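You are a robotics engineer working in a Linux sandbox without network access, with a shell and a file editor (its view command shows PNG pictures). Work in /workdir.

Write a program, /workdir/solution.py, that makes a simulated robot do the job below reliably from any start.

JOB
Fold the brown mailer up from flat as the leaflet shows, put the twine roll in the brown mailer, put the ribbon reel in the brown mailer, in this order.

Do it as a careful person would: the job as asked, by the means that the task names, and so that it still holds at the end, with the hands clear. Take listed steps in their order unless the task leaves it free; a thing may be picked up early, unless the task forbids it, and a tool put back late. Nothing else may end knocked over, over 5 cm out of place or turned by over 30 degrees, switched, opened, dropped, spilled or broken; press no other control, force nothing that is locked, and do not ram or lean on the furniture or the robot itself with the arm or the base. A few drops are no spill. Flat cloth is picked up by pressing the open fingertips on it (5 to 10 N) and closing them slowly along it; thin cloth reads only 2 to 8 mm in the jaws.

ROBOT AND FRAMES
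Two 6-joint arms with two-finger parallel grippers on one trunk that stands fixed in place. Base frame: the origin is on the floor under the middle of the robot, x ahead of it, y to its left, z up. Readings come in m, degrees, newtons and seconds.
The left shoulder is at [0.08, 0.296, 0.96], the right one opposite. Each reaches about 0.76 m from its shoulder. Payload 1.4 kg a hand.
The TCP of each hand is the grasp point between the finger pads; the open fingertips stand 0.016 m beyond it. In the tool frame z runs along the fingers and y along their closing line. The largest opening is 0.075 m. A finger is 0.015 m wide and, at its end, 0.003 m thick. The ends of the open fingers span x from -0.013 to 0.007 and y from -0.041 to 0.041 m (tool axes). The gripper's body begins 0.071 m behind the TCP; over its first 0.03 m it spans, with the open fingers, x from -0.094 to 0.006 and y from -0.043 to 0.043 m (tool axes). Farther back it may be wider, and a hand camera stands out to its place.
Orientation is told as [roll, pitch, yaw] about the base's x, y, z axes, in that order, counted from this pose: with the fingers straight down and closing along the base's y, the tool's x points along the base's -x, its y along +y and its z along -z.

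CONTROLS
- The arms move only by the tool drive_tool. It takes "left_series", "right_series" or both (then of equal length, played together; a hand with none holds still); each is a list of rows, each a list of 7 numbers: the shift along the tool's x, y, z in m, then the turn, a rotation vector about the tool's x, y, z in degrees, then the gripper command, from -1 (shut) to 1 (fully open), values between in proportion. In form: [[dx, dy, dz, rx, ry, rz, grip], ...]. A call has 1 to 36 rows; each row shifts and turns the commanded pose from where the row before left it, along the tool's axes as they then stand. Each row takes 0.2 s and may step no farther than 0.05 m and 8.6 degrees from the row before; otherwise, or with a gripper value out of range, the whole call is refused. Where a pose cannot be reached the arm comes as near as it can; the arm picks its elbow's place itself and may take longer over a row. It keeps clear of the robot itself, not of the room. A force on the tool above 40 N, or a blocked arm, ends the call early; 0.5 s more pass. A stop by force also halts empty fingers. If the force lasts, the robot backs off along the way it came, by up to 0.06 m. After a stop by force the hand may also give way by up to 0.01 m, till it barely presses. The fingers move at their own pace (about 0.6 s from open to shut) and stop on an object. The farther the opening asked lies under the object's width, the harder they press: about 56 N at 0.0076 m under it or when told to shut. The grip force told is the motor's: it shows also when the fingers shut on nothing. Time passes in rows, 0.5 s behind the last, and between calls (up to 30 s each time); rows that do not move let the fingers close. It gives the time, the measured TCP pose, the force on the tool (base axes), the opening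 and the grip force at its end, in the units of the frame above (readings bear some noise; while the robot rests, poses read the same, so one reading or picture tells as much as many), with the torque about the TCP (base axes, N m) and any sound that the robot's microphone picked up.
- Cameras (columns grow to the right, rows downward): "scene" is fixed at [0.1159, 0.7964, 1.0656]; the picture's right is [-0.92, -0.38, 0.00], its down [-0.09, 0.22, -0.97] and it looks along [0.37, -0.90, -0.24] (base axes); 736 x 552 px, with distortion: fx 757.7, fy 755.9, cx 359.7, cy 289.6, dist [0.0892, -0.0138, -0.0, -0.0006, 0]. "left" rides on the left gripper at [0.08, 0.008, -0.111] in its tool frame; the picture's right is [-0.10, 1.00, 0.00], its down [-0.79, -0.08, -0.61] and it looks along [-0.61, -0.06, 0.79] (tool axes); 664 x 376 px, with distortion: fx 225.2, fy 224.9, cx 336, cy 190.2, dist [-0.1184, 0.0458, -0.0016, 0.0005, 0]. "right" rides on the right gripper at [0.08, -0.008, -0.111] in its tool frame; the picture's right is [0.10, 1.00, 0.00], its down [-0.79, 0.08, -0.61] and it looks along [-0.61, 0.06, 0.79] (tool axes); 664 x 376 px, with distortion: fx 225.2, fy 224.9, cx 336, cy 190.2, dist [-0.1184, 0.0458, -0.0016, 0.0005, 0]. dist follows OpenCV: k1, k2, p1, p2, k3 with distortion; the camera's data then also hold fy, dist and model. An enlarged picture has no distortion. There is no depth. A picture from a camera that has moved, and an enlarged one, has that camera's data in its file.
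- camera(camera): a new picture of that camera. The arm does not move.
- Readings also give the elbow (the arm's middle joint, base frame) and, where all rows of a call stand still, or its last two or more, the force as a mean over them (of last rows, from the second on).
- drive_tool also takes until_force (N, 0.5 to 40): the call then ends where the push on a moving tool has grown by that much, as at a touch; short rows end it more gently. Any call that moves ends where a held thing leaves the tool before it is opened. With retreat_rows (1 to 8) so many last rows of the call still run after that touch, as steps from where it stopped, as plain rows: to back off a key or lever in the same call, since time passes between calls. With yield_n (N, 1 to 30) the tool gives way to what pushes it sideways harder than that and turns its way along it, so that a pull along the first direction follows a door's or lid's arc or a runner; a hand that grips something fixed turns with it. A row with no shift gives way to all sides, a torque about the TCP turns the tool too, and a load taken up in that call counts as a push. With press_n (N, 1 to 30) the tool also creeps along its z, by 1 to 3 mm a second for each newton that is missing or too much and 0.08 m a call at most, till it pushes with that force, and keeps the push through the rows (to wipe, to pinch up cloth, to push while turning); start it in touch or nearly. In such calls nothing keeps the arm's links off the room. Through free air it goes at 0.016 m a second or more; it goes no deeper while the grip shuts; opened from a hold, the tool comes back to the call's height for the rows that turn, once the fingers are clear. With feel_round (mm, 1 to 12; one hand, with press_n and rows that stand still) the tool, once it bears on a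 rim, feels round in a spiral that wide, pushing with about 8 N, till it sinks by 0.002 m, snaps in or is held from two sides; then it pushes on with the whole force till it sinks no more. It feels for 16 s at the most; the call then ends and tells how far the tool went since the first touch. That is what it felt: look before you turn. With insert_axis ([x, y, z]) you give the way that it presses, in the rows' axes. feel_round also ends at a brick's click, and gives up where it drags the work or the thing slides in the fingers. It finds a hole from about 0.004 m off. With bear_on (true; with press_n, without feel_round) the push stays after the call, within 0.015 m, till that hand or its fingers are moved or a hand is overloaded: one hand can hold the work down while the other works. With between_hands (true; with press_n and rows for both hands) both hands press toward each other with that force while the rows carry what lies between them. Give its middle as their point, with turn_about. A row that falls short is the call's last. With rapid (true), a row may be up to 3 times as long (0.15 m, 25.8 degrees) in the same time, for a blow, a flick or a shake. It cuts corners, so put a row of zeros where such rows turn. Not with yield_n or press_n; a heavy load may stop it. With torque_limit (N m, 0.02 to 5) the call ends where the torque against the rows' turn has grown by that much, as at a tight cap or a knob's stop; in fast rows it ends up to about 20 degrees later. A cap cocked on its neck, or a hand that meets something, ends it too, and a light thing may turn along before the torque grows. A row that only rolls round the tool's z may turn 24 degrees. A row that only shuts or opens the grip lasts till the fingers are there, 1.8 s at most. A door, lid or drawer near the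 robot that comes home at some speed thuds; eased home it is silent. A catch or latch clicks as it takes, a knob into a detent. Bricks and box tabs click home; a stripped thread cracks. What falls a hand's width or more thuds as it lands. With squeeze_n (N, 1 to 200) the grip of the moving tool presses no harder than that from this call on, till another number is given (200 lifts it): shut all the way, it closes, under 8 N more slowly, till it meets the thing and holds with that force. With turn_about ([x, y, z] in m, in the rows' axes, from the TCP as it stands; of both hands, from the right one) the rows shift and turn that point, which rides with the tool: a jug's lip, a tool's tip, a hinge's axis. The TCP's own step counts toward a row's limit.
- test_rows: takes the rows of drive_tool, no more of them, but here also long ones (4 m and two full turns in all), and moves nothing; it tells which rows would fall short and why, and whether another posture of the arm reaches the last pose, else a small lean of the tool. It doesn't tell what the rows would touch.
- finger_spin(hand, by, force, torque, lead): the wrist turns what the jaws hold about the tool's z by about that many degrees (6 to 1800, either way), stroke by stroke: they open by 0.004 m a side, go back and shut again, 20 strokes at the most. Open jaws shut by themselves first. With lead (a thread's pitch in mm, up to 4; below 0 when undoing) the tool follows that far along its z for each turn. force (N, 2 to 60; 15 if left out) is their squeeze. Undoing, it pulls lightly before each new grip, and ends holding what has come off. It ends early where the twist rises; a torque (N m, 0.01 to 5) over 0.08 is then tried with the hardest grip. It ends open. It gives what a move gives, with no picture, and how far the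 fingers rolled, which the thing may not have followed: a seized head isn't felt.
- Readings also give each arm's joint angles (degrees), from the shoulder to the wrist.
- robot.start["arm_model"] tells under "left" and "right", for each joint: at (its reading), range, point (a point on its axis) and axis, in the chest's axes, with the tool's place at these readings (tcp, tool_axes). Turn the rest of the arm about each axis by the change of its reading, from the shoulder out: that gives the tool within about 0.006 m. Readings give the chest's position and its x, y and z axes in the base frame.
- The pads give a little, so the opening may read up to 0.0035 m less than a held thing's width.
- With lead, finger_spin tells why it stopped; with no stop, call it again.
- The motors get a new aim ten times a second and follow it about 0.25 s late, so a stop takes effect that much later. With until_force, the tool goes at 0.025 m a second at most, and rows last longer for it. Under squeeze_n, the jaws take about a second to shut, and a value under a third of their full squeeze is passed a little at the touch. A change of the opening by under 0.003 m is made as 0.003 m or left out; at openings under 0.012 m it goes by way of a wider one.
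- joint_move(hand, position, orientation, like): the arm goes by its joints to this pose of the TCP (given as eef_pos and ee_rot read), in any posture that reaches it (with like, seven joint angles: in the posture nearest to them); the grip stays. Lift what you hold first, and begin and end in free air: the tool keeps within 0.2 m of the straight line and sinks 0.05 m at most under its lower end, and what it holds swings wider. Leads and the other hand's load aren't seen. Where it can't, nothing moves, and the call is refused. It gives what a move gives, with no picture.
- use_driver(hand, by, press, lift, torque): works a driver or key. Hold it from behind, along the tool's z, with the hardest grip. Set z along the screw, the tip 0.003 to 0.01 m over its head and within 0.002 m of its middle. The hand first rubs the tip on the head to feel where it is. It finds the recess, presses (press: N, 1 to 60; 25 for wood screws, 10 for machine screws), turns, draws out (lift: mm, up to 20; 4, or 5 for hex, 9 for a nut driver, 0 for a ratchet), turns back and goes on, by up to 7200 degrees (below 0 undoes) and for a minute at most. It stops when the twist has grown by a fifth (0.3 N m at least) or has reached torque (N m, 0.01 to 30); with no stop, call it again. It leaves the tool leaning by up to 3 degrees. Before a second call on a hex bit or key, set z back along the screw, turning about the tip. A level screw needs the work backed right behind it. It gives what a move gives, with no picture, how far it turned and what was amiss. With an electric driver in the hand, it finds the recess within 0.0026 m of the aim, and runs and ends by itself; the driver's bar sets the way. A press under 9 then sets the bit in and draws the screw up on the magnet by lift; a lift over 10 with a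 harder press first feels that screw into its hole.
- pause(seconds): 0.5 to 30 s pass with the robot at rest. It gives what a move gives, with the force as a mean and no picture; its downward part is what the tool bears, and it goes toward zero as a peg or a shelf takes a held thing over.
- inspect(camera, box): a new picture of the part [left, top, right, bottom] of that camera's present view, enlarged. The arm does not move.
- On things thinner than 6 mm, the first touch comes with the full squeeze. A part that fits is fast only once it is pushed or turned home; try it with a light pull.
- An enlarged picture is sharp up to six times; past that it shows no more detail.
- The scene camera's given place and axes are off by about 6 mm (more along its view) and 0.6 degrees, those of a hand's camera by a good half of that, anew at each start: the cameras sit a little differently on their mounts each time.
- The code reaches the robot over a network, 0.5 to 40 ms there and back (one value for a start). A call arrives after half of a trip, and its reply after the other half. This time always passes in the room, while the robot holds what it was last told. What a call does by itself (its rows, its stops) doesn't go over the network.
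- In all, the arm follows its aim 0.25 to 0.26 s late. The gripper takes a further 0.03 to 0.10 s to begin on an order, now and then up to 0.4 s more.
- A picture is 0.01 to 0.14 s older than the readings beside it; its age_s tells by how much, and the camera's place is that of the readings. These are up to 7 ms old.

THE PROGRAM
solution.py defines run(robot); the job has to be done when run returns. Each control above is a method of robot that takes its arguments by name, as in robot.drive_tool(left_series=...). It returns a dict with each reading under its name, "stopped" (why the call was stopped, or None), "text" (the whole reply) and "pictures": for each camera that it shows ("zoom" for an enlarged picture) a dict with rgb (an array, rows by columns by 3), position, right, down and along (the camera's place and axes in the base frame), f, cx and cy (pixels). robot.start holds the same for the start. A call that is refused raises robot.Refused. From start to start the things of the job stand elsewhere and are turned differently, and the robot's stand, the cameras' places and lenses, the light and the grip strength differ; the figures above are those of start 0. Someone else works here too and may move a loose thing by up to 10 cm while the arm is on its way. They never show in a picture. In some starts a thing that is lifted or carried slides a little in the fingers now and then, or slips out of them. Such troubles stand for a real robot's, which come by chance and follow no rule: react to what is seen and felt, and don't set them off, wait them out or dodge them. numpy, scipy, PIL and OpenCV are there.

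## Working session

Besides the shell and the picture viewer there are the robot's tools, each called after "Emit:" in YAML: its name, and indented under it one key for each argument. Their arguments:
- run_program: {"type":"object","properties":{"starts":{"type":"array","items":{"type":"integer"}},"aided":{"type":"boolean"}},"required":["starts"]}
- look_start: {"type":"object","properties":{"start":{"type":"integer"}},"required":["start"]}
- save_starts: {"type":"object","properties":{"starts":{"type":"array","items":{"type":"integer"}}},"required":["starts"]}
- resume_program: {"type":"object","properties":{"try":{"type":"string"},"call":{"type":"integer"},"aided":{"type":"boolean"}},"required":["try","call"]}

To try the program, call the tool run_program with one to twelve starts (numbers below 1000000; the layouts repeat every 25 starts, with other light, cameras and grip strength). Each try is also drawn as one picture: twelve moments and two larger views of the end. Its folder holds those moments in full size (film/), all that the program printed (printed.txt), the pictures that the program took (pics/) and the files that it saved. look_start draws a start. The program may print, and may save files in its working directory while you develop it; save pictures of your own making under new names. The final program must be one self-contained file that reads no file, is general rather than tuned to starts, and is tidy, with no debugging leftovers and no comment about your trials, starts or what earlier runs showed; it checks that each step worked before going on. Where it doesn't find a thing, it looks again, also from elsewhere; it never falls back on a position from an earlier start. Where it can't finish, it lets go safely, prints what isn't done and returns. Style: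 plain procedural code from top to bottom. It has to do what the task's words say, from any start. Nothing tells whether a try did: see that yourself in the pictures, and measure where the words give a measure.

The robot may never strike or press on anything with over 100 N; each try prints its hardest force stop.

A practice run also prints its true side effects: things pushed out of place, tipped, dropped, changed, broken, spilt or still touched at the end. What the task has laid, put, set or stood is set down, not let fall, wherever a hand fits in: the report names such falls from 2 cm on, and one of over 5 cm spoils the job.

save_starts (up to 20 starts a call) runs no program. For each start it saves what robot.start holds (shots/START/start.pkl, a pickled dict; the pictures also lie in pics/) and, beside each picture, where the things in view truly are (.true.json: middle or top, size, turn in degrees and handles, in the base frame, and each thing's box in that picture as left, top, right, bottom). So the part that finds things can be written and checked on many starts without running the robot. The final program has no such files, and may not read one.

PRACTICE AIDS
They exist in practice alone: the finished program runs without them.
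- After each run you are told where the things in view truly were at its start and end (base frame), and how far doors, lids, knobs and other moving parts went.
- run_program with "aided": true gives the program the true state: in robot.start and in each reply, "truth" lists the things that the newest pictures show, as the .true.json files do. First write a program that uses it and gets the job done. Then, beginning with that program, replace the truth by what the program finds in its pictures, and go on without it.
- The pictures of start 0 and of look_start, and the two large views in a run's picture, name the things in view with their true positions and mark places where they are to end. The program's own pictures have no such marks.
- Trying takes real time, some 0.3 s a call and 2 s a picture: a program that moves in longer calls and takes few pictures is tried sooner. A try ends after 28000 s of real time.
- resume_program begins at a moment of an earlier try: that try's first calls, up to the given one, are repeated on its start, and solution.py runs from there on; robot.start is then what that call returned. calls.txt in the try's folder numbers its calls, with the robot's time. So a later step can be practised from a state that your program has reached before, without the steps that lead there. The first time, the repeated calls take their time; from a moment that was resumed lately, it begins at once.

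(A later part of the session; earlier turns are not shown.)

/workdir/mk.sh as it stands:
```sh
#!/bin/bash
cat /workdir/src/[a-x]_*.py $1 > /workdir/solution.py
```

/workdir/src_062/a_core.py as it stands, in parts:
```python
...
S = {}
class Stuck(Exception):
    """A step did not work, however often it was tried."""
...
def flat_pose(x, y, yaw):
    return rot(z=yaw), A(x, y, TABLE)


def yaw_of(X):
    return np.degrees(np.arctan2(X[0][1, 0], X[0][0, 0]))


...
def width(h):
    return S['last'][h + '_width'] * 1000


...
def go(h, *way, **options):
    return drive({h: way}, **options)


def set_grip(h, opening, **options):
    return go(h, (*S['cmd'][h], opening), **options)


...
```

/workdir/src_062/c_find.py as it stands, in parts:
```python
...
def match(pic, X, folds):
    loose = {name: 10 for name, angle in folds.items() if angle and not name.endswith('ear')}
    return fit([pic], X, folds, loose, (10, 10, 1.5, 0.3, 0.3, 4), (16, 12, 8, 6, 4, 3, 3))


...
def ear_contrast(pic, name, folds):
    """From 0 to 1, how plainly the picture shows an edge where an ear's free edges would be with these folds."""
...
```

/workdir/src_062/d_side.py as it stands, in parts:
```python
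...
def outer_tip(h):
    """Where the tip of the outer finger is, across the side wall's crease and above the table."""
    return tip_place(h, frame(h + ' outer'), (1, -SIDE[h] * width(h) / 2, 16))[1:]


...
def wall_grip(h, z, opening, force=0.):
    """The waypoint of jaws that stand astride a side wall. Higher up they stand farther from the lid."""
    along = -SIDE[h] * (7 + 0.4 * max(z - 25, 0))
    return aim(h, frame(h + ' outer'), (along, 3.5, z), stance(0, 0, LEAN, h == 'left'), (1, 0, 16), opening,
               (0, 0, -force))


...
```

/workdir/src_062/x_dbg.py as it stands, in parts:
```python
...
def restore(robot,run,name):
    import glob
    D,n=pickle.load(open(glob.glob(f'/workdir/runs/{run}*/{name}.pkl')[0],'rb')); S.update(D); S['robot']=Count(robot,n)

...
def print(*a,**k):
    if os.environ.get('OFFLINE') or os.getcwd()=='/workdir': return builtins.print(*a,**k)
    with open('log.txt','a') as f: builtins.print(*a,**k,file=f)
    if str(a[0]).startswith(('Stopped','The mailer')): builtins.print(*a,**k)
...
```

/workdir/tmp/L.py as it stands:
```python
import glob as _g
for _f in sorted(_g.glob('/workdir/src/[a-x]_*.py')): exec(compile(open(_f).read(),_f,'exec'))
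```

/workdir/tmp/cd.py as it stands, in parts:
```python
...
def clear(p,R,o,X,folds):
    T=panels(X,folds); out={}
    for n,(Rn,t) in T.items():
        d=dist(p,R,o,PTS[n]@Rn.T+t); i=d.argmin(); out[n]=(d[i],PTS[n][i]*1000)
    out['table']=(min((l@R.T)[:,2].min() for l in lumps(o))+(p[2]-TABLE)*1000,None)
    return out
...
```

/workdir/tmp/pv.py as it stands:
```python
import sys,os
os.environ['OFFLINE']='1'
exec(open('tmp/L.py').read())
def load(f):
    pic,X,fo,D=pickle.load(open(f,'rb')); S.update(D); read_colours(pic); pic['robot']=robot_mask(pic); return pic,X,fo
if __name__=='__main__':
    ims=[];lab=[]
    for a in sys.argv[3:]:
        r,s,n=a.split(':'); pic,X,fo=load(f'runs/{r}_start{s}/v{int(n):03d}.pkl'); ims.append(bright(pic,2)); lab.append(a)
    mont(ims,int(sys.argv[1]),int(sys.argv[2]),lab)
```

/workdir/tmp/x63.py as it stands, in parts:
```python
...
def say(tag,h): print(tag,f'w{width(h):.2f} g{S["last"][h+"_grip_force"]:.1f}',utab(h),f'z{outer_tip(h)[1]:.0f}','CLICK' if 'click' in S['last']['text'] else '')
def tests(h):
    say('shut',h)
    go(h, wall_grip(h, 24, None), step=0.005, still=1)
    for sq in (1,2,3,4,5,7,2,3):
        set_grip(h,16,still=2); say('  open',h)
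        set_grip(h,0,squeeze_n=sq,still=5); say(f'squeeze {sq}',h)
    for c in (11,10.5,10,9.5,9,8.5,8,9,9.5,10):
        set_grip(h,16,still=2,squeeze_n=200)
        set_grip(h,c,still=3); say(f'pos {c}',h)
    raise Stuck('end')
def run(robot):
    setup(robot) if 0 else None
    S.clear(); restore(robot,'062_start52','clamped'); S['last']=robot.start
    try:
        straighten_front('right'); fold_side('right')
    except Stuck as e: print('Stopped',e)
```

```bash
cd /workdir; sed -n '/(-2, 39)/,$p' runs/063_start52/log.txt | cut -c1-130; cat runs/063_start52/blocked.txt | head -40 | cut -c1-260
```

```text
  (-2, 39) w75 [-7. 41.] | rw-3 ro79 rt48 | M[-2,0,0] y-0 t0 
  (-2, 38) w52 [-5. 39.] | ro82 rt50 ri14 |  
  (-2, 37) w43 [-3. 39.] | ro84 rt65 ri22 |  
  (-2, 36) w35 [-2. 40.] | rw-1 rt77 ri35 | M[-3,0,-1] y-0 t0 
CUT stopped in row 5 (right hand): the held thing left the tool; the comma []
  (-2, 34) w26 [-1. 43.] | lbe87 rfe89 ro87 rt86 ri49 | M[-3,2,0] y1 t0 
  (-2, 25) w26 [ 2. 25.] | rbe89 rt89 ri64 | M[-3,2,-1] y1 t0 
  shut 7 w18.6 lbe87.3 lo1.0 rfe89.3 rbe89.4 ro88.9 rt88.0 ri75.7 |  | M[-3,1,-1] y1 t0  r:[-5,8,25] f[2,1,1]
  shut 12 w18.6  |  |   r:[-5,8,25] f[2,1,1]
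  shut 25 w17.0 ro89.7 rt82.3 ri83.2 |  | M[-3,1,0] y1 t0  r:[-6,9,25] f[-1,0,2]
  shut 45 w8.6 rt69.2 ri110.9 |  | M[-3,1,-1] y1 t0  r:[-6,6,25] f[1,1,2]
== MARK shut call 544 t 847.6
shut w8.60 g46.0 o90.0 t69.2 i110.9 u81.84 z25 
  open w15.70 g0.7 o89.3 t69.6 i102.2 u74.30 z25 
squeeze 1 w12.20 g1.2 o89.6 t70.2 i105.1 u77.44 z25 
  open w16.00 g1.0 o89.3 t70.4 i102.0 u74.81 z24 
squeeze 2 w12.50 g1.4 o89.5 t70.8 i103.9 u76.87 z25 
  open w16.60 g0.8 o89.2 t70.9 i100.7 u74.08 z24 
squeeze 3 w9.30 g5.6 o90.0 t69.5 i110.6 u81.83 z24 
  open w16.30 g0.4 o89.5 t69.5 i103.6 u75.47 z24 
squeeze 4 w9.60 g2.8 o89.9 t69.5 i110.0 u81.29 z23 
  open w16.60 g0.1 o89.6 t69.6 i104.5 u76.37 z23 
squeeze 5 w9.00 g25.7 o90.0 t69.8 i110.3 u81.82 z23 
  open w16.00 g0.5 o89.7 t69.5 i105.3 u77.01 z23 
squeeze 7 w9.30 g4.4 o90.0 t69.4 i110.5 u81.65 z23 
  open w16.30 g0.7 o89.6 t69.3 i104.4 u76.02 z23 
squeeze 2 w10.90 g1.3 o89.7 t69.9 i107.4 u79.27 z23 
  open w15.70 g0.0 o89.7 t70.0 i106.8 u78.81 z22 
squeeze 3 w9.30 g6.6 o90.0 t69.3 i110.7 u81.75 z22 
pos 11 w11.50 g1.4 o89.7 t69.6 i107.0 u78.64 z22 
pos 10.5 w10.90 g1.0 o89.8 t69.4 i108.3 u79.65 z22 
pos 10 w10.20 g1.9 o89.8 t69.7 i108.6 u80.18 z22 
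pos 9.5 w12.80 g0.2 o89.8 t69.2 i107.5 u78.74 z22 
pos 9 w9.00 g23.9 o90.0 t69.4 i110.6 u81.74 z22 
pos 8.5 w9.30 g6.3 o90.0 t69.4 i110.6 u81.74 z22 
pos 8 w8.60 g29.1 o90.0 t69.6 i110.5 u81.82 z22 
CUT stopped in row 3 (right hand): the held thing left the tool; the comma []
CUT stopped in row 3 (right hand): the held thing left the tool; the comma []
pos 9 w8.60 g50.6 o89.9 t71.3 i108.9 u81.85 z19 
pos 9.5 w9.60 g2.1 o89.9 t70.7 i109.2 u81.60 z19 
pos 10 w8.60 g40.3 o90.0 t69.6 i110.5 u81.82 z19 
Stopped endcat: runs/063_start52/blocked.txt: No such file or directory
```

```bash
cd /workdir && tail -3 runs/063_start52/calls.txt | cut -c1-120; grep -n "^ *54[45]\|^ *6[12] " runs/063_start52/calls.txt | cut -c1-140; python3 - <<'E'
s=open('tmp/x63.py').read()
a=s.index('def tests(h):')
s=s[:a]+'''def tests(h):
    say('shut',h)
    go(h, wall_grip(h, 24, 16), step=0.005, still=2, squeeze_n=200)
    go(h, wall_grip(h, 32, 16), step=0.005, still=1); say('open',h)
    for c in (10,9.7,10.2,9.9,9.6):
        set_grip(h,c,still=5); say(f'pos {c}',h)
        if 9.5<width(h)<10.4: break
        set_grip(h,16,still=2)
    for z in (26,21,16,11,6,2):
        go(h, wall_grip(h, z, None,2), step=0.003, still=0); say(f'  z {z}',h)
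    raise Stuck('end')
def run(robot):
    S.clear(); restore(robot,'063_start52','shut'); S['last']=robot.start
    try: tests('right')
    except Stuck as e: print('Stopped',e)
'''
open('tmp/x64.py','w').write(s)
E
./mk.sh tmp/x64.py
```

```text
584 911.0 s drive_tool
585 912.4 s drive_tool
586 914.4 s drive_tool
61:61 71.2 s camera
62:62 73.7 s drive_tool
544:544 847.6 s drive_tool
545:545 848.8 s drive_tool
```

Emit:
resume_program:
  try: "063_start52"
  call: 544
  aided: true

```text
start 52: the program ran to its end; ended at 873 s after 18 calls; force stops 0; side effects: box is still touched; box left back ear is still touched; box right side is still touched; box right inner is still touched; picture: runs/064_start52/film.png
truly, at the start (base frame, m): brown mailer middle [0.472, -0.096, 0.741], turned -18.0 degrees; twine roll middle [0.355, 0.208, 0.759], turned -156.0 degrees; brown mailer inside top [0.473, -0.092, 0.743], turned -18.0 degrees; ribbon reel middle [0.337, -0.369, 0.75], turned -27.0 degrees; brown mailer left inner wall middle [0.307, -0.042, 0.741], turned to -0.0 degrees (shut 90.0, open 0.0); brown mailer left wall top middle [0.334, -0.051, 0.741], turned to -0.0 degrees (shut 90.0, open 0.0); brown mailer left back ear middle [0.394, 0.01, 0.741], turned to 0.0 degrees (shut 90.0, open 0.0); brown mailer left outer wall middle [0.363, -0.06, 0.741], turned to -0.0 degrees (shut 90.0, open 0.0); brown mailer left lid wing middle [0.429, 0.081, 0.741], turned to 0.0 degrees (shut 90.0, open 0.0); brown mailer left front ear middle [0.346, -0.136, 0.741], turned to -0.0 degrees (shut 90.0, open 0.0); brown mailer back wall middle [0.496, -0.022, 0.741], turned to -0.0 degrees (shut 90.0, open 0.0); brown mailer lid middle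 [0.52, 0.051, 0.741], turned to -0.0 degrees (shut 90.0, open 0.0); brown mailer front wall middle [0.448, -0.17, 0.741], turned to 0.0 degrees (shut 90.0, open 0.0); brown mailer tuck flap middle [0.543, 0.12, 0.741], turned to -0.0 degrees (shut 90.0, open 0.0); brown mailer right back ear middle [0.598, -0.057, 0.741], turned to 0.0 degrees (shut 90.0, open 0.0); brown mailer right lid wing middle [0.612, 0.021, 0.741], turned to 0.0 degrees (shut 90.0, open 0.0)
truly, at the end (base frame, m): brown mailer middle [0.45, -0.019, 0.741], turned -85.0 degrees; twine roll middle [0.604, 0.216, 0.759], turned -156.0 degrees; ribbon reel middle [0.45, -0.395, 0.75], turned -26.0 degrees; brown mailer right front ear middle [0.428, -0.107, 0.768], turned to 89.5 degrees (shut 90.0, open 0.0); brown mailer right outer wall middle [0.459, -0.107, 0.768], turned to 90.0 degrees (shut 90.0, open 0.0); brown mailer right inner wall middle [0.458, -0.101, 0.771], turned to 110.5 degrees (shut 90.0, open 0.0); brown mailer left back ear middle [0.471, 0.069, 0.766], turned to 87.2 degrees (shut 90.0, open 0.0); brown mailer left front ear middle [0.412, 0.06, 0.768], turned to 95.7 degrees (shut 90.0, open 0.0); brown mailer right wall top middle [0.458, -0.104, 0.796], turned to 69.2 degrees (shut 90.0, open 0.0); brown mailer left outer wall middle [0.44, 0.095, 0.742], turned to 0.9 degrees (shut 90.0, open 0.0); brown mailer right back ear middle [0.487, -0.101, 0.766], turned to 89.5 degrees (shut 90.0, open 0.0); brown mailer left wall top middle [0.437, 0.125, 0.742], turned to 0.8 degrees (shut 90.0, open 0.0); brown mailer left lid wing middle [0.491, 0.081, 0.845], turned to 0.2 degrees (shut 90.0, open 0.0); brown mailer left inner wall middle [0.434, 0.153, 0.749],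 turned to 12.8 degrees (shut 90.0, open 0.0); brown mailer front wall middle [0.397, -0.024, 0.768], turned to 86.6 degrees (shut 90.0, open 0.0); brown mailer back wall middle [0.501, -0.014, 0.768], turned to 91.6 degrees (shut 90.0, open 0.0)
truly, parts that move: brown mailer left inner wall turns from 90 (shut) to 0 (open) degrees: -0 at the start, -0 to 12.8 on the way, 12.8 at the end; brown mailer left wall top turns from 90 (shut) to 0 (open) degrees: -0 at the start, -0 to 0.9 on the way, 0.8 at the end; brown mailer left back ear turns from 90 (shut) to 0 (open) degrees: 0 at the start, 0 to 89.7 on the way, 87.2 at the end; brown mailer left outer wall turns from 90 (shut) to 0 (open) degrees: -0 at the start, -0 to 1.2 on the way, 0.9 at the end; brown mailer left lid wing turns from 90 (shut) to 0 (open) degrees: 0 at the start, 0 to 0.3 on the way, 0.2 at the end; brown mailer left front ear turns from 90 (shut) to 0 (open) degrees: -0 at the start, -0 to 96.2 on the way, 95.7 at the end; brown mailer back wall turns from 90 (shut) to 0 (open) degrees: -0 at the start, -0 to 92.1 on the way, 91.6 at the end; brown mailer lid turns from 90 (shut) to 0 (open) degrees: -0 at the start, -0.2 to -0 on the way, -0.2 at the end
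Stopped end
```

```bash
cd /workdir; cat runs/064_start52/log.txt | cut -c1-130
```

```text
shut w8.60 g45.7 o90.0 t69.2 i110.9 u81.84 z25 
open w16.30 g0.8 o88.9 t71.4 i96.8 u71.02 z28 
pos 10 w9.00 g9.9 o90.0 t69.5 i110.5 u81.74 z29 
pos 9.7 w9.90 g2.6 o89.9 t69.5 i108.9 u80.28 z28 
CUT stopped in row 6 (right hand): the held thing left the tool; the comma []
CUT stopped in row 4 (left hand): the arm was blocked; the commanded pose  []
  z 26 w9.90 g2.3 o89.9 t69.9 i108.9 u80.63 z30 
  z 21 w9.60 g2.1 o89.9 t70.1 i109.2 u81.08 z24 
  z 16 w9.60 g1.4 o89.9 t69.7 i109.7 u81.19 z19 
  z 11 w9.60 g1.5 o89.9 t69.5 i110.0 u81.29 z15 
  z 6 w9.60 g1.6 o90.0 t69.3 i110.3 u81.38 z8 
  z 2 w9.60 g1.1 o90.0 t69.2 i110.5 u81.48 z5 
Stopped end
```

```bash
cd /workdir && python3 - <<'E'
s=open('tmp/x64.py').read()
a=s.index('def tests(h):'); b=s.index('def run(robot)')
s=s[:a]+'''def tests(h):
    say('shut',h)
    go(h, wall_grip(h, 24, 15), step=0.005, still=2, squeeze_n=200)
    go(h, wall_grip(h, 45, 15), step=0.005, still=1); say('open',h)
    z=45+np.clip(44-outer_tip(h)[1],-5,5)
    go(h, wall_grip(h, z, 15), step=0.005, still=1); say('open',h)
    set_grip(h,0,still=5,squeeze_n=7); say('shut',h)
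    for f in (3,6,9,12,15,18,22):
        go(h, wall_grip(h, 42, None,f), step=0.003, still=1); say(f'  f {f} {S["last"][h+"_ft_force"][2]:.0f}',h)
    raise Stuck('end')
'''+s[b:]
open('tmp/x65.py','w').write(s)
E
./mk.sh tmp/x65.py
```

```text
(no output)
```

Emit:
resume_program:
  try: "063_start52"
  call: 544
  aided: true

```text
start 52: the program ran to its end; ended at 878 s after 18 calls; force stops 0; side effects: box left back ear is still touched; box right side is still touched; box right inner is still touched; picture: runs/065_start52/film.png
truly, at the start (base frame, m): brown mailer middle [0.472, -0.096, 0.741], turned -18.0 degrees; twine roll middle [0.355, 0.208, 0.759], turned -156.0 degrees; brown mailer inside top [0.473, -0.092, 0.743], turned -18.0 degrees; ribbon reel middle [0.337, -0.369, 0.75], turned -27.0 degrees; brown mailer left inner wall middle [0.307, -0.042, 0.741], turned to -0.0 degrees (shut 90.0, open 0.0); brown mailer left wall top middle [0.334, -0.051, 0.741], turned to -0.0 degrees (shut 90.0, open 0.0); brown mailer left back ear middle [0.394, 0.01, 0.741], turned to 0.0 degrees (shut 90.0, open 0.0); brown mailer left outer wall middle [0.363, -0.06, 0.741], turned to -0.0 degrees (shut 90.0, open 0.0); brown mailer left lid wing middle [0.429, 0.081, 0.741], turned to 0.0 degrees (shut 90.0, open 0.0); brown mailer left front ear middle [0.346, -0.136, 0.741], turned to -0.0 degrees (shut 90.0, open 0.0); brown mailer back wall middle [0.496, -0.022, 0.741], turned to -0.0 degrees (shut 90.0, open 0.0); brown mailer lid middle [0.52, 0.051, 0.741], turned to -0.0 degrees (shut 90.0, open 0.0); brown mailer front wall middle [0.448, -0.17, 0.741], turned to 0.0 degrees (shut 90.0, open 0.0); brown mailer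 tuck flap middle [0.543, 0.12, 0.741], turned to -0.0 degrees (shut 90.0, open 0.0); brown mailer right back ear middle [0.598, -0.057, 0.741], turned to 0.0 degrees (shut 90.0, open 0.0); brown mailer right lid wing middle [0.612, 0.021, 0.741], turned to 0.0 degrees (shut 90.0, open 0.0)
truly, at the end (base frame, m): brown mailer middle [0.45, -0.02, 0.742], turned -85.0 degrees; twine roll middle [0.604, 0.216, 0.759], turned -156.0 degrees; ribbon reel middle [0.45, -0.395, 0.75], turned -26.0 degrees; brown mailer right front ear middle [0.426, -0.108, 0.769], turned to 89.5 degrees (shut 90.0, open 0.0); brown mailer left back ear middle [0.471, 0.068, 0.766], turned to 87.4 degrees (shut 90.0, open 0.0); brown mailer right inner wall middle [0.457, -0.102, 0.772], turned to 110.0 degrees (shut 90.0, open 0.0); brown mailer right outer wall middle [0.457, -0.108, 0.77], turned to 90.0 degrees (shut 90.0, open 0.0); brown mailer left front ear middle [0.412, 0.06, 0.768], turned to 95.6 degrees (shut 90.0, open 0.0); brown mailer right wall top middle [0.457, -0.105, 0.797], turned to 70.0 degrees (shut 90.0, open 0.0); brown mailer left outer wall middle [0.44, 0.094, 0.742], turned to 0.9 degrees (shut 90.0, open 0.0); brown mailer left wall top middle [0.437, 0.124, 0.742], turned to 0.8 degrees (shut 90.0, open 0.0); brown mailer left lid wing middle [0.491, 0.08, 0.845], turned to 0.2 degrees (shut 90.0, open 0.0); brown mailer front wall middle [0.397, -0.025, 0.769], turned to 86.6 degrees (shut 90.0, open 0.0); brown mailer left inner wall middle [0.435, 0.152, 0.749], turned to 12.8 degrees (shut 90.0, open 0.0); brown mailer back wall middle [0.5, -0.016, 0.769], turned to 91.6 degrees (shut 90.0, open 0.0); brown mailer right lid wing middle [0.508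, -0.111, 0.846], turned to -1.0 degrees (shut 90.0, open 0.0)
truly, parts that move: brown mailer left inner wall turns from 90 (shut) to 0 (open) degrees: -0 at the start, -0 to 12.8 on the way, 12.8 at the end; brown mailer left wall top turns from 90 (shut) to 0 (open) degrees: -0 at the start, -0 to 0.8 on the way, 0.8 at the end; brown mailer left back ear turns from 90 (shut) to 0 (open) degrees: 0 at the start, 0 to 89.3 on the way, 87.4 at the end; brown mailer left outer wall turns from 90 (shut) to 0 (open) degrees: -0 at the start, -0 to 1.3 on the way, 0.9 at the end; brown mailer left lid wing turns from 90 (shut) to 0 (open) degrees: 0 at the start, 0 to 0.2 on the way, 0.2 at the end; brown mailer left front ear turns from 90 (shut) to 0 (open) degrees: -0 at the start, -0 to 95.7 on the way, 95.6 at the end; brown mailer back wall turns from 90 (shut) to 0 (open) degrees: -0 at the start, -0 to 91.7 on the way, 91.6 at the end; brown mailer lid turns from 90 (shut) to 0 (open) degrees: -0 at the start, -0 to -0 on the way, -0 at the end
Stopped end
```

```bash
cd /workdir; cat runs/065_start52/log.txt | cut -c1-130
```

```text
shut w8.60 g45.7 o90.0 t69.2 i110.9 u81.84 z25 
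open w15.00 g1.2 o88.8 t71.0 i94.4 u68.57 z40 
open w15.40 g1.3 o88.5 t70.8 i90.4 u64.96 z45 
shut w8.60 g42.3 o90.0 t68.3 i111.5 u81.61 z46 
  f 3 4 w9.30 g7.4 o89.9 t69.1 i109.1 u80.11 z43 
  f 6 9 w9.30 g6.6 o89.9 t69.5 i109.1 u80.46 z42 
  f 9 10 w9.30 g5.7 o89.9 t69.9 i108.9 u80.63 z41 
  f 12 9 w9.30 g6.4 o89.9 t70.4 i109.0 u81.16 z37 
  f 15 10 w9.30 g5.7 o89.9 t70.6 i109.5 u81.79 z29 
  f 18 9 w9.30 g5.6 o89.9 t70.6 i109.5 u81.79 z23 
CUT stopped in row 9 (right hand): the arm was blocked; the commanded pose []
CUT stopped in row 4 (left hand): the arm was blocked; the commanded pose  []
  f 22 0 w9.30 g5.7 o90.0 t70.0 i110.0 u81.72 z20 
Stopped end
```

```bash
cd /workdir && cat > tmp/st.py <<'E'
import re,sys,glob
run=sys.argv[1]; keys=sys.argv[2].split(','); pat=re.compile(sys.argv[3]); frm=sys.argv[4] if len(sys.argv)>4 else 'ready'
for d in sorted(glob.glob(f'runs/{run}_start*'),key=lambda s:int(s.split('start')[1])):
    st={}; out=[]; on=False
    for l in open(d+'/log.txt'):
        if 'MARK '+frm in l: on=True
        if 'SEE' in l or l.startswith(('found','sight','misfit','CUT')):
            if on and 'SEE' in l and pat.search(l): out.append('SEE '+' '.join(t for t in l.split() if re.match('(%s)-?\d'%'|'.join(keys),t)))
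            continue
        for k,v in re.findall(r'(?<![\w\[])(F|B|lid|tuck|[lr](?:fe|be|w|o|t|i))(-?\d+\.?\d*)',l): st[k]=float(v) if '.' in v or abs(float(v)-st.get(k,-99))>.6 else st[k]
        if on and pat.search(l): out.append(l.split('|')[0].split()[0]+' '+' '.join(f'{k}{st.get(k,0):.0f}' for k in keys))
    print(d.split('start')[1],'; '.join(out[:int(sys.argv[5]) if len(sys.argv)>5 else 99]))
E
python3 tmp/st.py 062 B,F 'on ear|swung|clamp w2|clamp w1|^straight|^top|^closed|clamp wall' ears 9;  python3 tmp/st.py 062 B 'SEE' ears 5; python3 tmp/st.py 062 rt,lt '^closed|seat' ears 8
```

```text
50 on B62 F79; swung B85 F79; clamp B85 F79; straight B86 F87; top B86 F87; closed B87 F87; clamp B87 F87; top B87 F87; closed B87 F88
52 on B63 F74; swung B86 F74; clamp B86 F74; straight B89 F87; top B92 F87; closed B92 F87; closed B92 F87; closed B92 F87; clamp B92 F87
53 on B62 F78; swung B85 F78; clamp B85 F78; straight B86 F88; top B86 F88; closed B88 F88; clamp B88 F88; top B88 F88; closed B88 F89
54 on B64 F76; swung B87 F76; clamp B87 F76; straight B88 F88; top B88 F88; closed B90 F88; clamp B90 F88; top B90 F88; closed B90 F89
55 on B62 F77; swung B76 F77; clamp B76 F77; straight B78 F87; top B79 F87; closed B82 F87; closed B83 F87; clamp B83 F89; top B87 F89
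57 on B62 F78; swung B84 F78; clamp B84 F78; straight B85 F88; top B87 F88; closed B88 F88; clamp B88 F88; top B90 F88; closed B90 F89
58 on B62 F79; swung B85 F79; clamp B85 F79; straight B86 F87; top B86 F87; closed B87 F87; clamp B88 F87; top B88 F87; closed B88 F88
64 on B64 F78; swung B86 F78; clamp B86 F78; straight B88 F88; top B88 F88; closed B89 F88; clamp B90 F88; top B90 F88; closed B90 F89
65 on B64 F76; swung B88 F76; clamp B88 F76; straight B89 F86; top B89 F86; closed B90 F86; clamp B91 F89; top B91 F89; closed B91 F89
67 on B64 F76; swung B87 F76; clamp B87 F76; straight B88 F87; top B88 F87; closed B89 F87; clamp B89 F89; top B89 F89; closed B89 F88
73 on B63 F77; swung B86 F77; clamp B86 F77; straight B88 F87; top B89 F87; closed B90 F87; clamp B90 F89; top B90 F89; closed B90 F88
74 on B63 F75; swung B86 F75; clamp B86 F75; straight B87 F88; top B87 F88; closed B91 F88; closed B91 F88; closed B89 F88
50 SEE B63; SEE B86; SEE B87; SEE B88; SEE B90
52 SEE B62; SEE B90; SEE B92; SEE B92; SEE B91
53 SEE B63; SEE B89/86; SEE B87; SEE B89; SEE B88
54 SEE B66; SEE B89; SEE B89; SEE B90; SEE B82/90
55 SEE B76/62; SEE B83/77; SEE B83/78; SEE B81; SEE B84
57 SEE B62; SEE B86; SEE B86; SEE B87; SEE B89
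58 SEE B63; SEE B87; SEE B87; SEE B89; SEE B88
64 SEE B67/64; SEE B88; SEE B88; SEE B90; SEE B91
65 SEE B65; SEE B90; SEE B91; SEE B91; SEE B92
67 SEE B66/63; SEE B88; SEE B88; SEE B88; SEE B89
73 SEE B63; SEE B89; SEE B89; SEE B90; SEE B87/90
74 SEE B65; SEE B88; SEE B88; SEE B90; SEE B87/91
50 closed rt81 lt-0; seat rt89 lt-0; seat rt94 lt-0; seated rt94 lt-0; closed rt95 lt80; seat rt95 lt87; seat rt95 lt95; seated rt95 lt95
52 closed rt55 lt1; closed rt53 lt1; closed rt68 lt1; seat rt73 lt1; seat rt76 lt1; seated rt73 lt1; closed rt67 lt55; closed rt68 lt84
53 closed rt81 lt0; seat rt86 lt0; seat rt95 lt0; seated rt95 lt0; closed rt94 lt86; seat rt94 lt90; seat rt94 lt95; seated rt94 lt95
54 closed rt83 lt0; seat rt94 lt0; seat rt94 lt0; seated rt94 lt0; closed rt94 lt82; seat rt95 lt88; seat rt95 lt95; seated rt95 lt95
55 closed rt47 lt1; closed rt78 lt1; seat rt81 lt1; seat rt92 lt1; seated rt92 lt1; closed rt93 lt81; seat rt93 lt89; seat rt93 lt95
57 closed rt82 lt1; seat rt91 lt1; seat rt95 lt1; seated rt95 lt1; closed rt94 lt80; seat rt94 lt88; seat rt94 lt95; seated rt94 lt95
58 closed rt81 lt0; seat rt86 lt0; seat rt95 lt0; seated rt95 lt0; closed rt95 lt80; seat rt95 lt85; seat rt95 lt95; seated rt95 lt95
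64 closed rt80 lt0; seat rt86 lt0; seat rt95 lt0; seated rt95 lt0; closed rt95 lt86; seat rt95 lt94; seat rt95 lt94; seated rt95 lt94
65 closed rt81 lt1; seat rt87 lt1; seat rt95 lt1; seated rt95 lt1; closed rt94 lt81; seat rt94 lt84; seat rt94 lt95; seated rt94 lt95
67 closed rt81 lt0; seat rt87 lt0; seat rt95 lt0; seated rt95 lt0; closed rt94 lt86; seat rt94 lt88; seat rt94 lt95; seated rt94 lt95
73 closed rt82 lt0; seat rt94 lt0; seat rt95 lt0; seated rt95 lt0; closed rt95 lt88; seat rt95 lt88; seat rt95 lt95; seated rt95 lt95
74 closed rt54 lt0; closed rt87 lt0; closed rt5 lt0/workdir/tmp/st.py:8: SyntaxWarning: invalid escape sequence '\d'
  if on and 'SEE' in l and pat.search(l): out.append('SEE '+' '.join(t for t in l.split() if re.match('(%s)-?\d'%'|'.join(keys),t)))
/workdir/tmp/st.py:8: SyntaxWarning: invalid escape sequence '\d'
  if on and 'SEE' in l and pat.search(l): out.append('SEE '+' '.join(t for t in l.split() if re.match('(%s)-?\d'%'|'.join(keys),t)))
/workdir/tmp/st.py:8: SyntaxWarning: invalid escape sequence '\d'
  if on and 'SEE' in l and pat.search(l): out.append('SEE '+' '.join(t for t in l.split() if re.match('(%s)-?\d'%'|'.join(keys),t)))
```

```bash
cd /workdir && cat > tmp/e3.py <<'E'
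exec(open('tmp/pv.py').read().split("if __name__")[0])
import re,glob
for d in sorted(glob.glob('runs/062_start*')):
    L=open(d+'/log.txt').read().split('\n')
    for i,l in enumerate(L):
        if l.startswith('  ear seen') and 'back' in l:
            n=int(re.search(r'SEE(\d+)',L[i-1]).group(1)); h=l.split()[2]
            pic,X,fo=load(f'{d}/v{n:03d}.pkl')
            F=match(pic,S['X'],S['folds']); S['X']=flat_pose(*F['X'][1][:2],yaw_of(F['X']))
            name=h+' back ear'
            prof=[max(ear_contrast(pic,name,{'back':b,name:a}) for b in (58,61,64,67)) for a in range(44,112,4)]
            print(d[-2:],h[0],round(fo.get(name,0)),round(fo.get('back',0)),'peak',44+4*int(np.argmax(prof)),' '.join(f'{p*100:2.0f}' for p in prof))
E
python3 tmp/e3.py
```

```text
50 r 83 61 peak 84  0  1  4  5  6 23 30 31 18 67 72 67 16  3  1  1  0
50 l 89 62 peak 92  0  0  0  0  6  9 11  6  1  0  6 15 28 21  4  1  1
52 r 86 62 peak 84  0  0  0  4  9 18 47 46 30 30 72 72 65 28 17  4  0
52 l 84 63 peak 84  0  0  0  0  0  6 15 15 12 35 46 35 18  0  0  0  0
53 r 87 62 peak 84  0  0  0  1  3 17 35 34  9 11 61 61 54 14  1  0  0
53 l 87 62 peak 88  0  0  0  0  0  8 12 12  2 11 28 39 35 23 10  2  1
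54 r 84 64 peak 88  0  0  2  7 13 28 38 38 17 61 61 67 15  3  0  0  0
54 l 86 64 peak 88  0  0  0  0  4  6 18 16  7 10 50 55 30  7  1  0  1
55 r 85 62 peak 84  0  0  0  1  6 17 47 47 36 50 61 61 34 12  1  0  0
55 l 87 62 peak 88  0  0  0  0  0  3  8  8  0  8 34 46 44 24  3  0  0
57 r 86 61 peak 84  0  0  0  0  4  7 33 33 25 17 61 61 54 18  6  0  0
57 l 84 61 peak 88  0  0  0  0  1  7  8  6  2 14 24 24  9  1  0  0  1
58 r 85 61 peak 84  0  0  1  2  6 25 44 42 11 58 67 67 31  8  0  1  0
58 l 88 62 peak 88  0  0  0  0  1  7  8  3  1  5 21 27 24 16  6  1  1
64 r 84 64 peak 84  0  0  0  0  3 32 52 49 16 61 67 67 48  5  0  0  0
64 l 89 64 peak 96  0  0  0  0  0  5 24 24 11  1  7 30 49 51 15  4  0
65 r 85 64 peak 88  0  0  1  3  5  8 48 47 30 60 61 67 58 19  4  7  6
65 l 84 64 peak 88  0  0  0  0  0  4 21 24 13 54 56 61 41 13 13 11  7
67 r 87 62 peak 92  0  0  0  3  4 15 44 41 12  6 67 67 68 39 13  8  0
67 l 87 63 peak 88  0  0  0  1  2  4 11  9  4 15 44 48 39 18  4  1  0
73 r 83 64 peak 80  0  0  1  2  6 19 31 33  9 61 61 57 12  1  0  0  0
73 l 86 63 peak 88  0  0  0  0  1  6 21 20  5 12 34 38 38  5  0  1  1
74 r 67 60 peak 64  2  4  5  5  8 56 56 39 21  4  0  0  0  0  0  0  0
74 l 84 63 peak 84  0  0  1  2  5 15 18 15  3 10 56 54 16  0  2  2  2
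```

```bash
cd /workdir; ls; wc -l src/*; cat mk.sh; cat src/a_core.py
```

```text
dev
mk.sh
pics
runs
shots
solution.py
src
src_052
src_054
src_055
src_056
src_057
src_061
src_062
start0
tmp
  272 src/a_core.py
  313 src/b_vis.py
  103 src/c_cal.py
  196 src/c_find.py
  408 src/d_fold.py
  289 src/d_side.py
  269 src/e_job.py
  103 src/x_dbg.py
 1953 total
#!/bin/bash
cat /workdir/src/[a-x]_*.py $1 > /workdir/solution.py
import cv2
import numpy as np
from scipy.optimize import least_squares
from scipy.spatial.transform import Rotation

TABLE = 0.74
HANDS = ('left', 'right')
SIDE = {'left': -1, 'right': 1}
OTHER = {'left': 'right', 'right': 'left'}
DOWN = np.diag([-1., 1., -1.])
JOINTS = [0, 1, 3, 4, 5, 6]
STIFFNESS = np.array([80., 80., 80., 10., 10., 10.])
S = {}


class Stuck(Exception):
    """A step did not work, however often it was tried."""


# ---------------------------------------------------------------- geometry

def A(*v):
    return np.array(v, float)


def rot(x=0., y=0., z=0.):
    return cv2.Rodrigues(np.radians(A(x, y, z)))[0]


def rotvec(R):
    return np.degrees(Rotation.from_matrix(R).as_rotvec())


def wrap(a):
    return (a + 180) % 360 - 180


def sin(a):
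    return np.sin(np.radians(a))


def cos(a):
    return np.cos(np.radians(a))


def unit(v):
    return v / (np.linalg.norm(v, axis=-1, keepdims=True) + 1e-12)


def flat_pose(x, y, yaw):
    return rot(z=yaw), A(x, y, TABLE)


def yaw_of(X):
    return np.degrees(np.arctan2(X[0][1, 0], X[0][0, 0]))


def stance(az=0., tilt=0., lean=0., flip=False):
    """Tool axes: closing along the y of a frame turned by az, fingers tilted toward that y,
    wrist leaning to the camera's side, which is that frame's -x (+x if flipped)."""
    return rot(z=az) @ rot(x=tilt) @ rot(z=180 * flip) @ rot(y=-lean) @ DOWN


# ---------------------------------------------------------------- arms

def setup(robot):
    start = robot.start
    S.clear()
    S.update(robot=robot, last=start, arm={}, cmd={}, grip={}, offset={}, mount={}, cast={}, unsure=set(HANDS),
             folds={}, at={}, pins={}, clicks=0)
    C, c = np.array(start['chest axes']).T, np.array(start['chest position'])
    for h in HANDS:
        m = start['arm_model'][h]
        S['arm'][h] = dict(at=np.array(m['at'])[JOINTS], range=np.array(m['range'])[JOINTS],
                           point=np.array(m['point'])[JOINTS] @ C.T + c,
                           axis=unit(np.array(m['axis'])[JOINTS] @ C.T), p=C @ m['tcp'] + c,
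                           R=Rotation.from_matrix(C @ np.array(m['tool_axes']).T).as_matrix())
        S['cmd'][h] = reading(h)
        S['grip'][h] = min(width(h), 75.)
        S['offset'][h], S['mount'][h] = np.zeros(6), np.zeros(6)
    S['mount']['scene'] = np.zeros(6)


def reading(h):
    turn = Rotation.from_euler('xyz', S['last'][h + '_ee_rot'], degrees=True).as_matrix()
    return np.array(S['last'][h + '_eef_pos']), turn @ DOWN


def joints(h):
    return np.array(S['last'][h + '_joint angles'])[JOINTS]


def width(h):
    return S['last'][h + '_width'] * 1000


def forward(h, q):
    """TCP place and axes, and each joint's point and axis."""
    m = S['arm'][h]
    R, t, points, axes = np.eye(3), np.zeros(3), [], []
    for a, p, d in zip(m['axis'], m['point'], np.radians(q - m['at'])):
        points.append(R @ p + t)
        axes.append(R @ a)
        Q = cv2.Rodrigues(a * d)[0]
        t, R = t + R @ (p - Q @ p), R @ Q
    return R @ m['p'] + t, R @ m['R'], np.array(points), np.array(axes)


def inverse(h, p, R):
    """Joint angles for a pose, and the degrees left to the nearest limit."""
    m, s = S['arm'][h], SIDE[h]
    d = p - m['point'][0]
    q = A(s * np.degrees(np.arctan2(d[1], d[0])), 40, 90, 50, 90, 0)
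    D = forward(h, q)[1].T @ R
    q[5] = s * np.degrees(np.arctan2(D[1, 0] - D[0, 1], D[0, 0] + D[1, 1]))
    for _ in range(40):
        P, Q, points, axes = forward(h, q)
        e = np.r_[p - P, 0.2 * cv2.Rodrigues(R @ Q.T)[0].ravel()]
        if np.linalg.norm(e) < 1e-4:
            break
        J = np.vstack([np.cross(axes, P - points).T, 0.2 * axes.T])
        step = np.degrees(J.T @ np.linalg.solve(J @ J.T + 1e-4 * np.eye(6), e))
        q += step * min(1, 25 / np.abs(step).max())
    q = wrap(q)
    off_trunk = min((p + R @ A(0.1, 0, -0.12))[0] - 0.14, points[4, 0] - 0.16)
    spare = min(np.minimum(q - m['range'][:, 0], m['range'][:, 1] - q).min(), q[2] - 30, 500 * off_trunk)
    return q, spare if np.linalg.norm(e) < 1e-3 else -99


def shifted(h, q, pose, dq):
    """The pose, reached at joint angles q, after they have changed by dq."""
    (p0, R0), (p1, R1) = forward(h, q)[:2], forward(h, q + dq)[:2]
    return pose[0] + p1 - p0, R1 @ R0.T @ pose[1]


def true_pose(h):
    return shifted(h, joints(h), reading(h), S['offset'][h])


def command(h, p, R, push=None, at=None):
    """What to order so that the TCP truly stands at (p, R) while pushing with a force at a point."""
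    q = inverse(h, p, R)[0]
    dq = -S['offset'][h]
    if push is not None:
        points, axes = forward(h, q)[2:]
        dq = dq + np.degrees(np.cross(axes, at - points) @ push / STIFFNESS)
    return shifted(h, q, (p, R), dq)


def rows_for(h, way, step, turn):
    (p, R), rows = S['cmd'][h], []
    for q, Q, opening in way:
        spin = rotvec(R.T @ Q)
        n = int(max(1, np.ceil(np.linalg.norm(q - p) / step - 1e-6), np.ceil(np.linalg.norm(spin) / turn)))
        for grip in np.linspace(S['grip'][h], S['grip'][h] if opening is None else opening, n + 1)[1:]:
            rows.append([float(x) for x in (*(R.T @ (q - p) / n), *(spin / n), grip / 37.5 - 1)])
            R = R @ rot(*(spin / n))
        p, R, S['grip'][h] = q, Q, grip
    S['cmd'][h] = p, R
    return rows


def drive(ways, step=0.03, turn=8, still=0, **options):
    """Run the hands through their waypoints (place, axes, opening in mm). False if cut short."""
    series = {h: rows_for(h, way, step, turn) for h, way in ways.items()}
    n = max(len(rows) for rows in series.values()) + still
    for h, rows in series.items():
        rows += [[0, 0, 0, 0, 0, 0, float(S['grip'][h] / 37.5 - 1)]] * (n - len(rows))
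    for i in range(0, n, 36):
        reply = S['robot'].drive_tool(**{h + '_series': rows[i:i + 36] for h, rows in series.items()}, **options)
        S['last'] = reply
        S['clicks'] += any('heard' in line and 'click' in line for line in reply['text'].split('\n'))
        if reply['stopped'] or 'short by' in reply['text']:
            print('CUT', str(reply['stopped'])[:70], [l[55:170] for l in reply['text'].split('\n') if 'short' in l])  # DEV
            if 'blocked' in str(reply['stopped']): open('blocked.txt', 'a').write(f"{[(h, S['cmd'][h][0], len(series.get(h, ''))) for h in HANDS]}\n{reply['text']}\n\n")  # DEV
            if S.get('loud'): print(reply['text'])  # DEV
            for h in HANDS if reply['stopped'] else series:
                S['cmd'][h] = reading(h)
                S['unsure'].add(h)
            for h in [h for h in S['pins'] if reply['stopped'] and h not in series]:
                pin(h, *S['pins'].pop(h))
            return False
    return True


def partway(start, end, share):
    (p0, R0), (p1, R1, opening) = start[:2], end
    return p0 + share * (p1 - p0), R0 @ rot(*share * rotvec(R0.T @ R1)), opening


def bear_down(h, goal):
    """Go to a waypoint far beyond what the hand touches. In one call the robot would take itself for blocked."""
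    return (go(h, partway(S['cmd'][h], goal, 1 / 3), step=0.015) and go(h, partway(S['cmd'][h], goal, 1 / 2), step=0.015)
            and go(h, goal, step=0.015, still=1))


def pin(h, pressed, touching, *way_off):
    """Bear down on the mailer until unpin. A stop lets go of it; then the hand bears down anew."""
    for share in (1, 0.8, 0.6):
        if bear_down(h, partway(touching, pressed, share)):
            break
        go(h, touching, step=0.012)
    S['pins'][h] = pressed, touching, *way_off


def unpin(h):
    way = S['pins'].pop(h)
    go(h, *way[1:-1], step=0.012, still=1)
    go(h, way[-1], step=0.02)
    rep('unpin')  # DEV
    retire(h)


def go(h, *way, **options):
    return drive({h: way}, **options)


def set_grip(h, opening, **options):
    return go(h, (*S['cmd'][h], opening), **options)


def jump(h, p, R):
    """A move by the joints, which also makes the commanded pose known again."""
    angles = Rotation.from_matrix(R @ DOWN).as_euler('xyz', degrees=True)
    try:
        S['last'] = S['robot'].joint_move(hand=h, position=[float(x) for x in p],
                                          orientation=[float(x) for x in angles])
    except S['robot'].Refused as e:
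        print('REFUSED', e)  # DEV
        return False
    if S['last']['stopped']: print('JUMP CUT', S['last']['stopped'])  # DEV
    S['cmd'][h] = np.array(p), R
    S['unsure'].discard(h)
    return True


def swing(h, p, R, opening=None):
    """Waypoints through free air on which the joints turn evenly."""
    p0, R0 = S['cmd'][h]
    q0, q1 = inverse(h, p0, R0)[0], inverse(h, p, R)[0]
    n = int(max(np.abs(q1 - q0).max() / 6, np.linalg.norm(p - p0) / 0.035)) + 1
    way = [(p0 + (p - p0) * k / n, forward(h, q0 + (q1 - q0) * k / n)[1], opening) for k in range(1, n)]
    return way + [(p, R, opening)]


def home(h):
    return A(0.33, -0.33 * SIDE[h], 0.97), DOWN


def approach(h, waypoint, height=0.88):
    """Through free air to a waypoint, keeping the TCP above a height until right over it."""
    p, R, opening = waypoint
    p0, R0 = S['cmd'][h]
    over = A(*p[:2], max(height, p[2]))
    if np.linalg.norm((p - p0)[:2]) > 0.03 or np.linalg.norm(rotvec(R0.T @ R)) > 20 or h in S['unsure']:
        if p0[2] < height - 0.002:
            go(h, (A(*p0[:2], height), R0, None), step=0.045)
        go(h, *swing(h, over, R, opening), step=0.04)
        if h in S['unsure']:
            jump(h, over, R)
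    return go(h, waypoint, step=0.04)


def retire(h):
    p, R = S['cmd'][h]
    if np.linalg.norm(p - home(h)[0]) < 0.001 and h not in S['unsure']:
        return
    if p[2] < 0.85:
        go(h, (A(p[0], p[1], 0.86), R, None), step=0.045)
    go(h, *swing(h, *home(h), 0), step=0.045)
    if h in S['unsure']:
        jump(h, *home(h))
```

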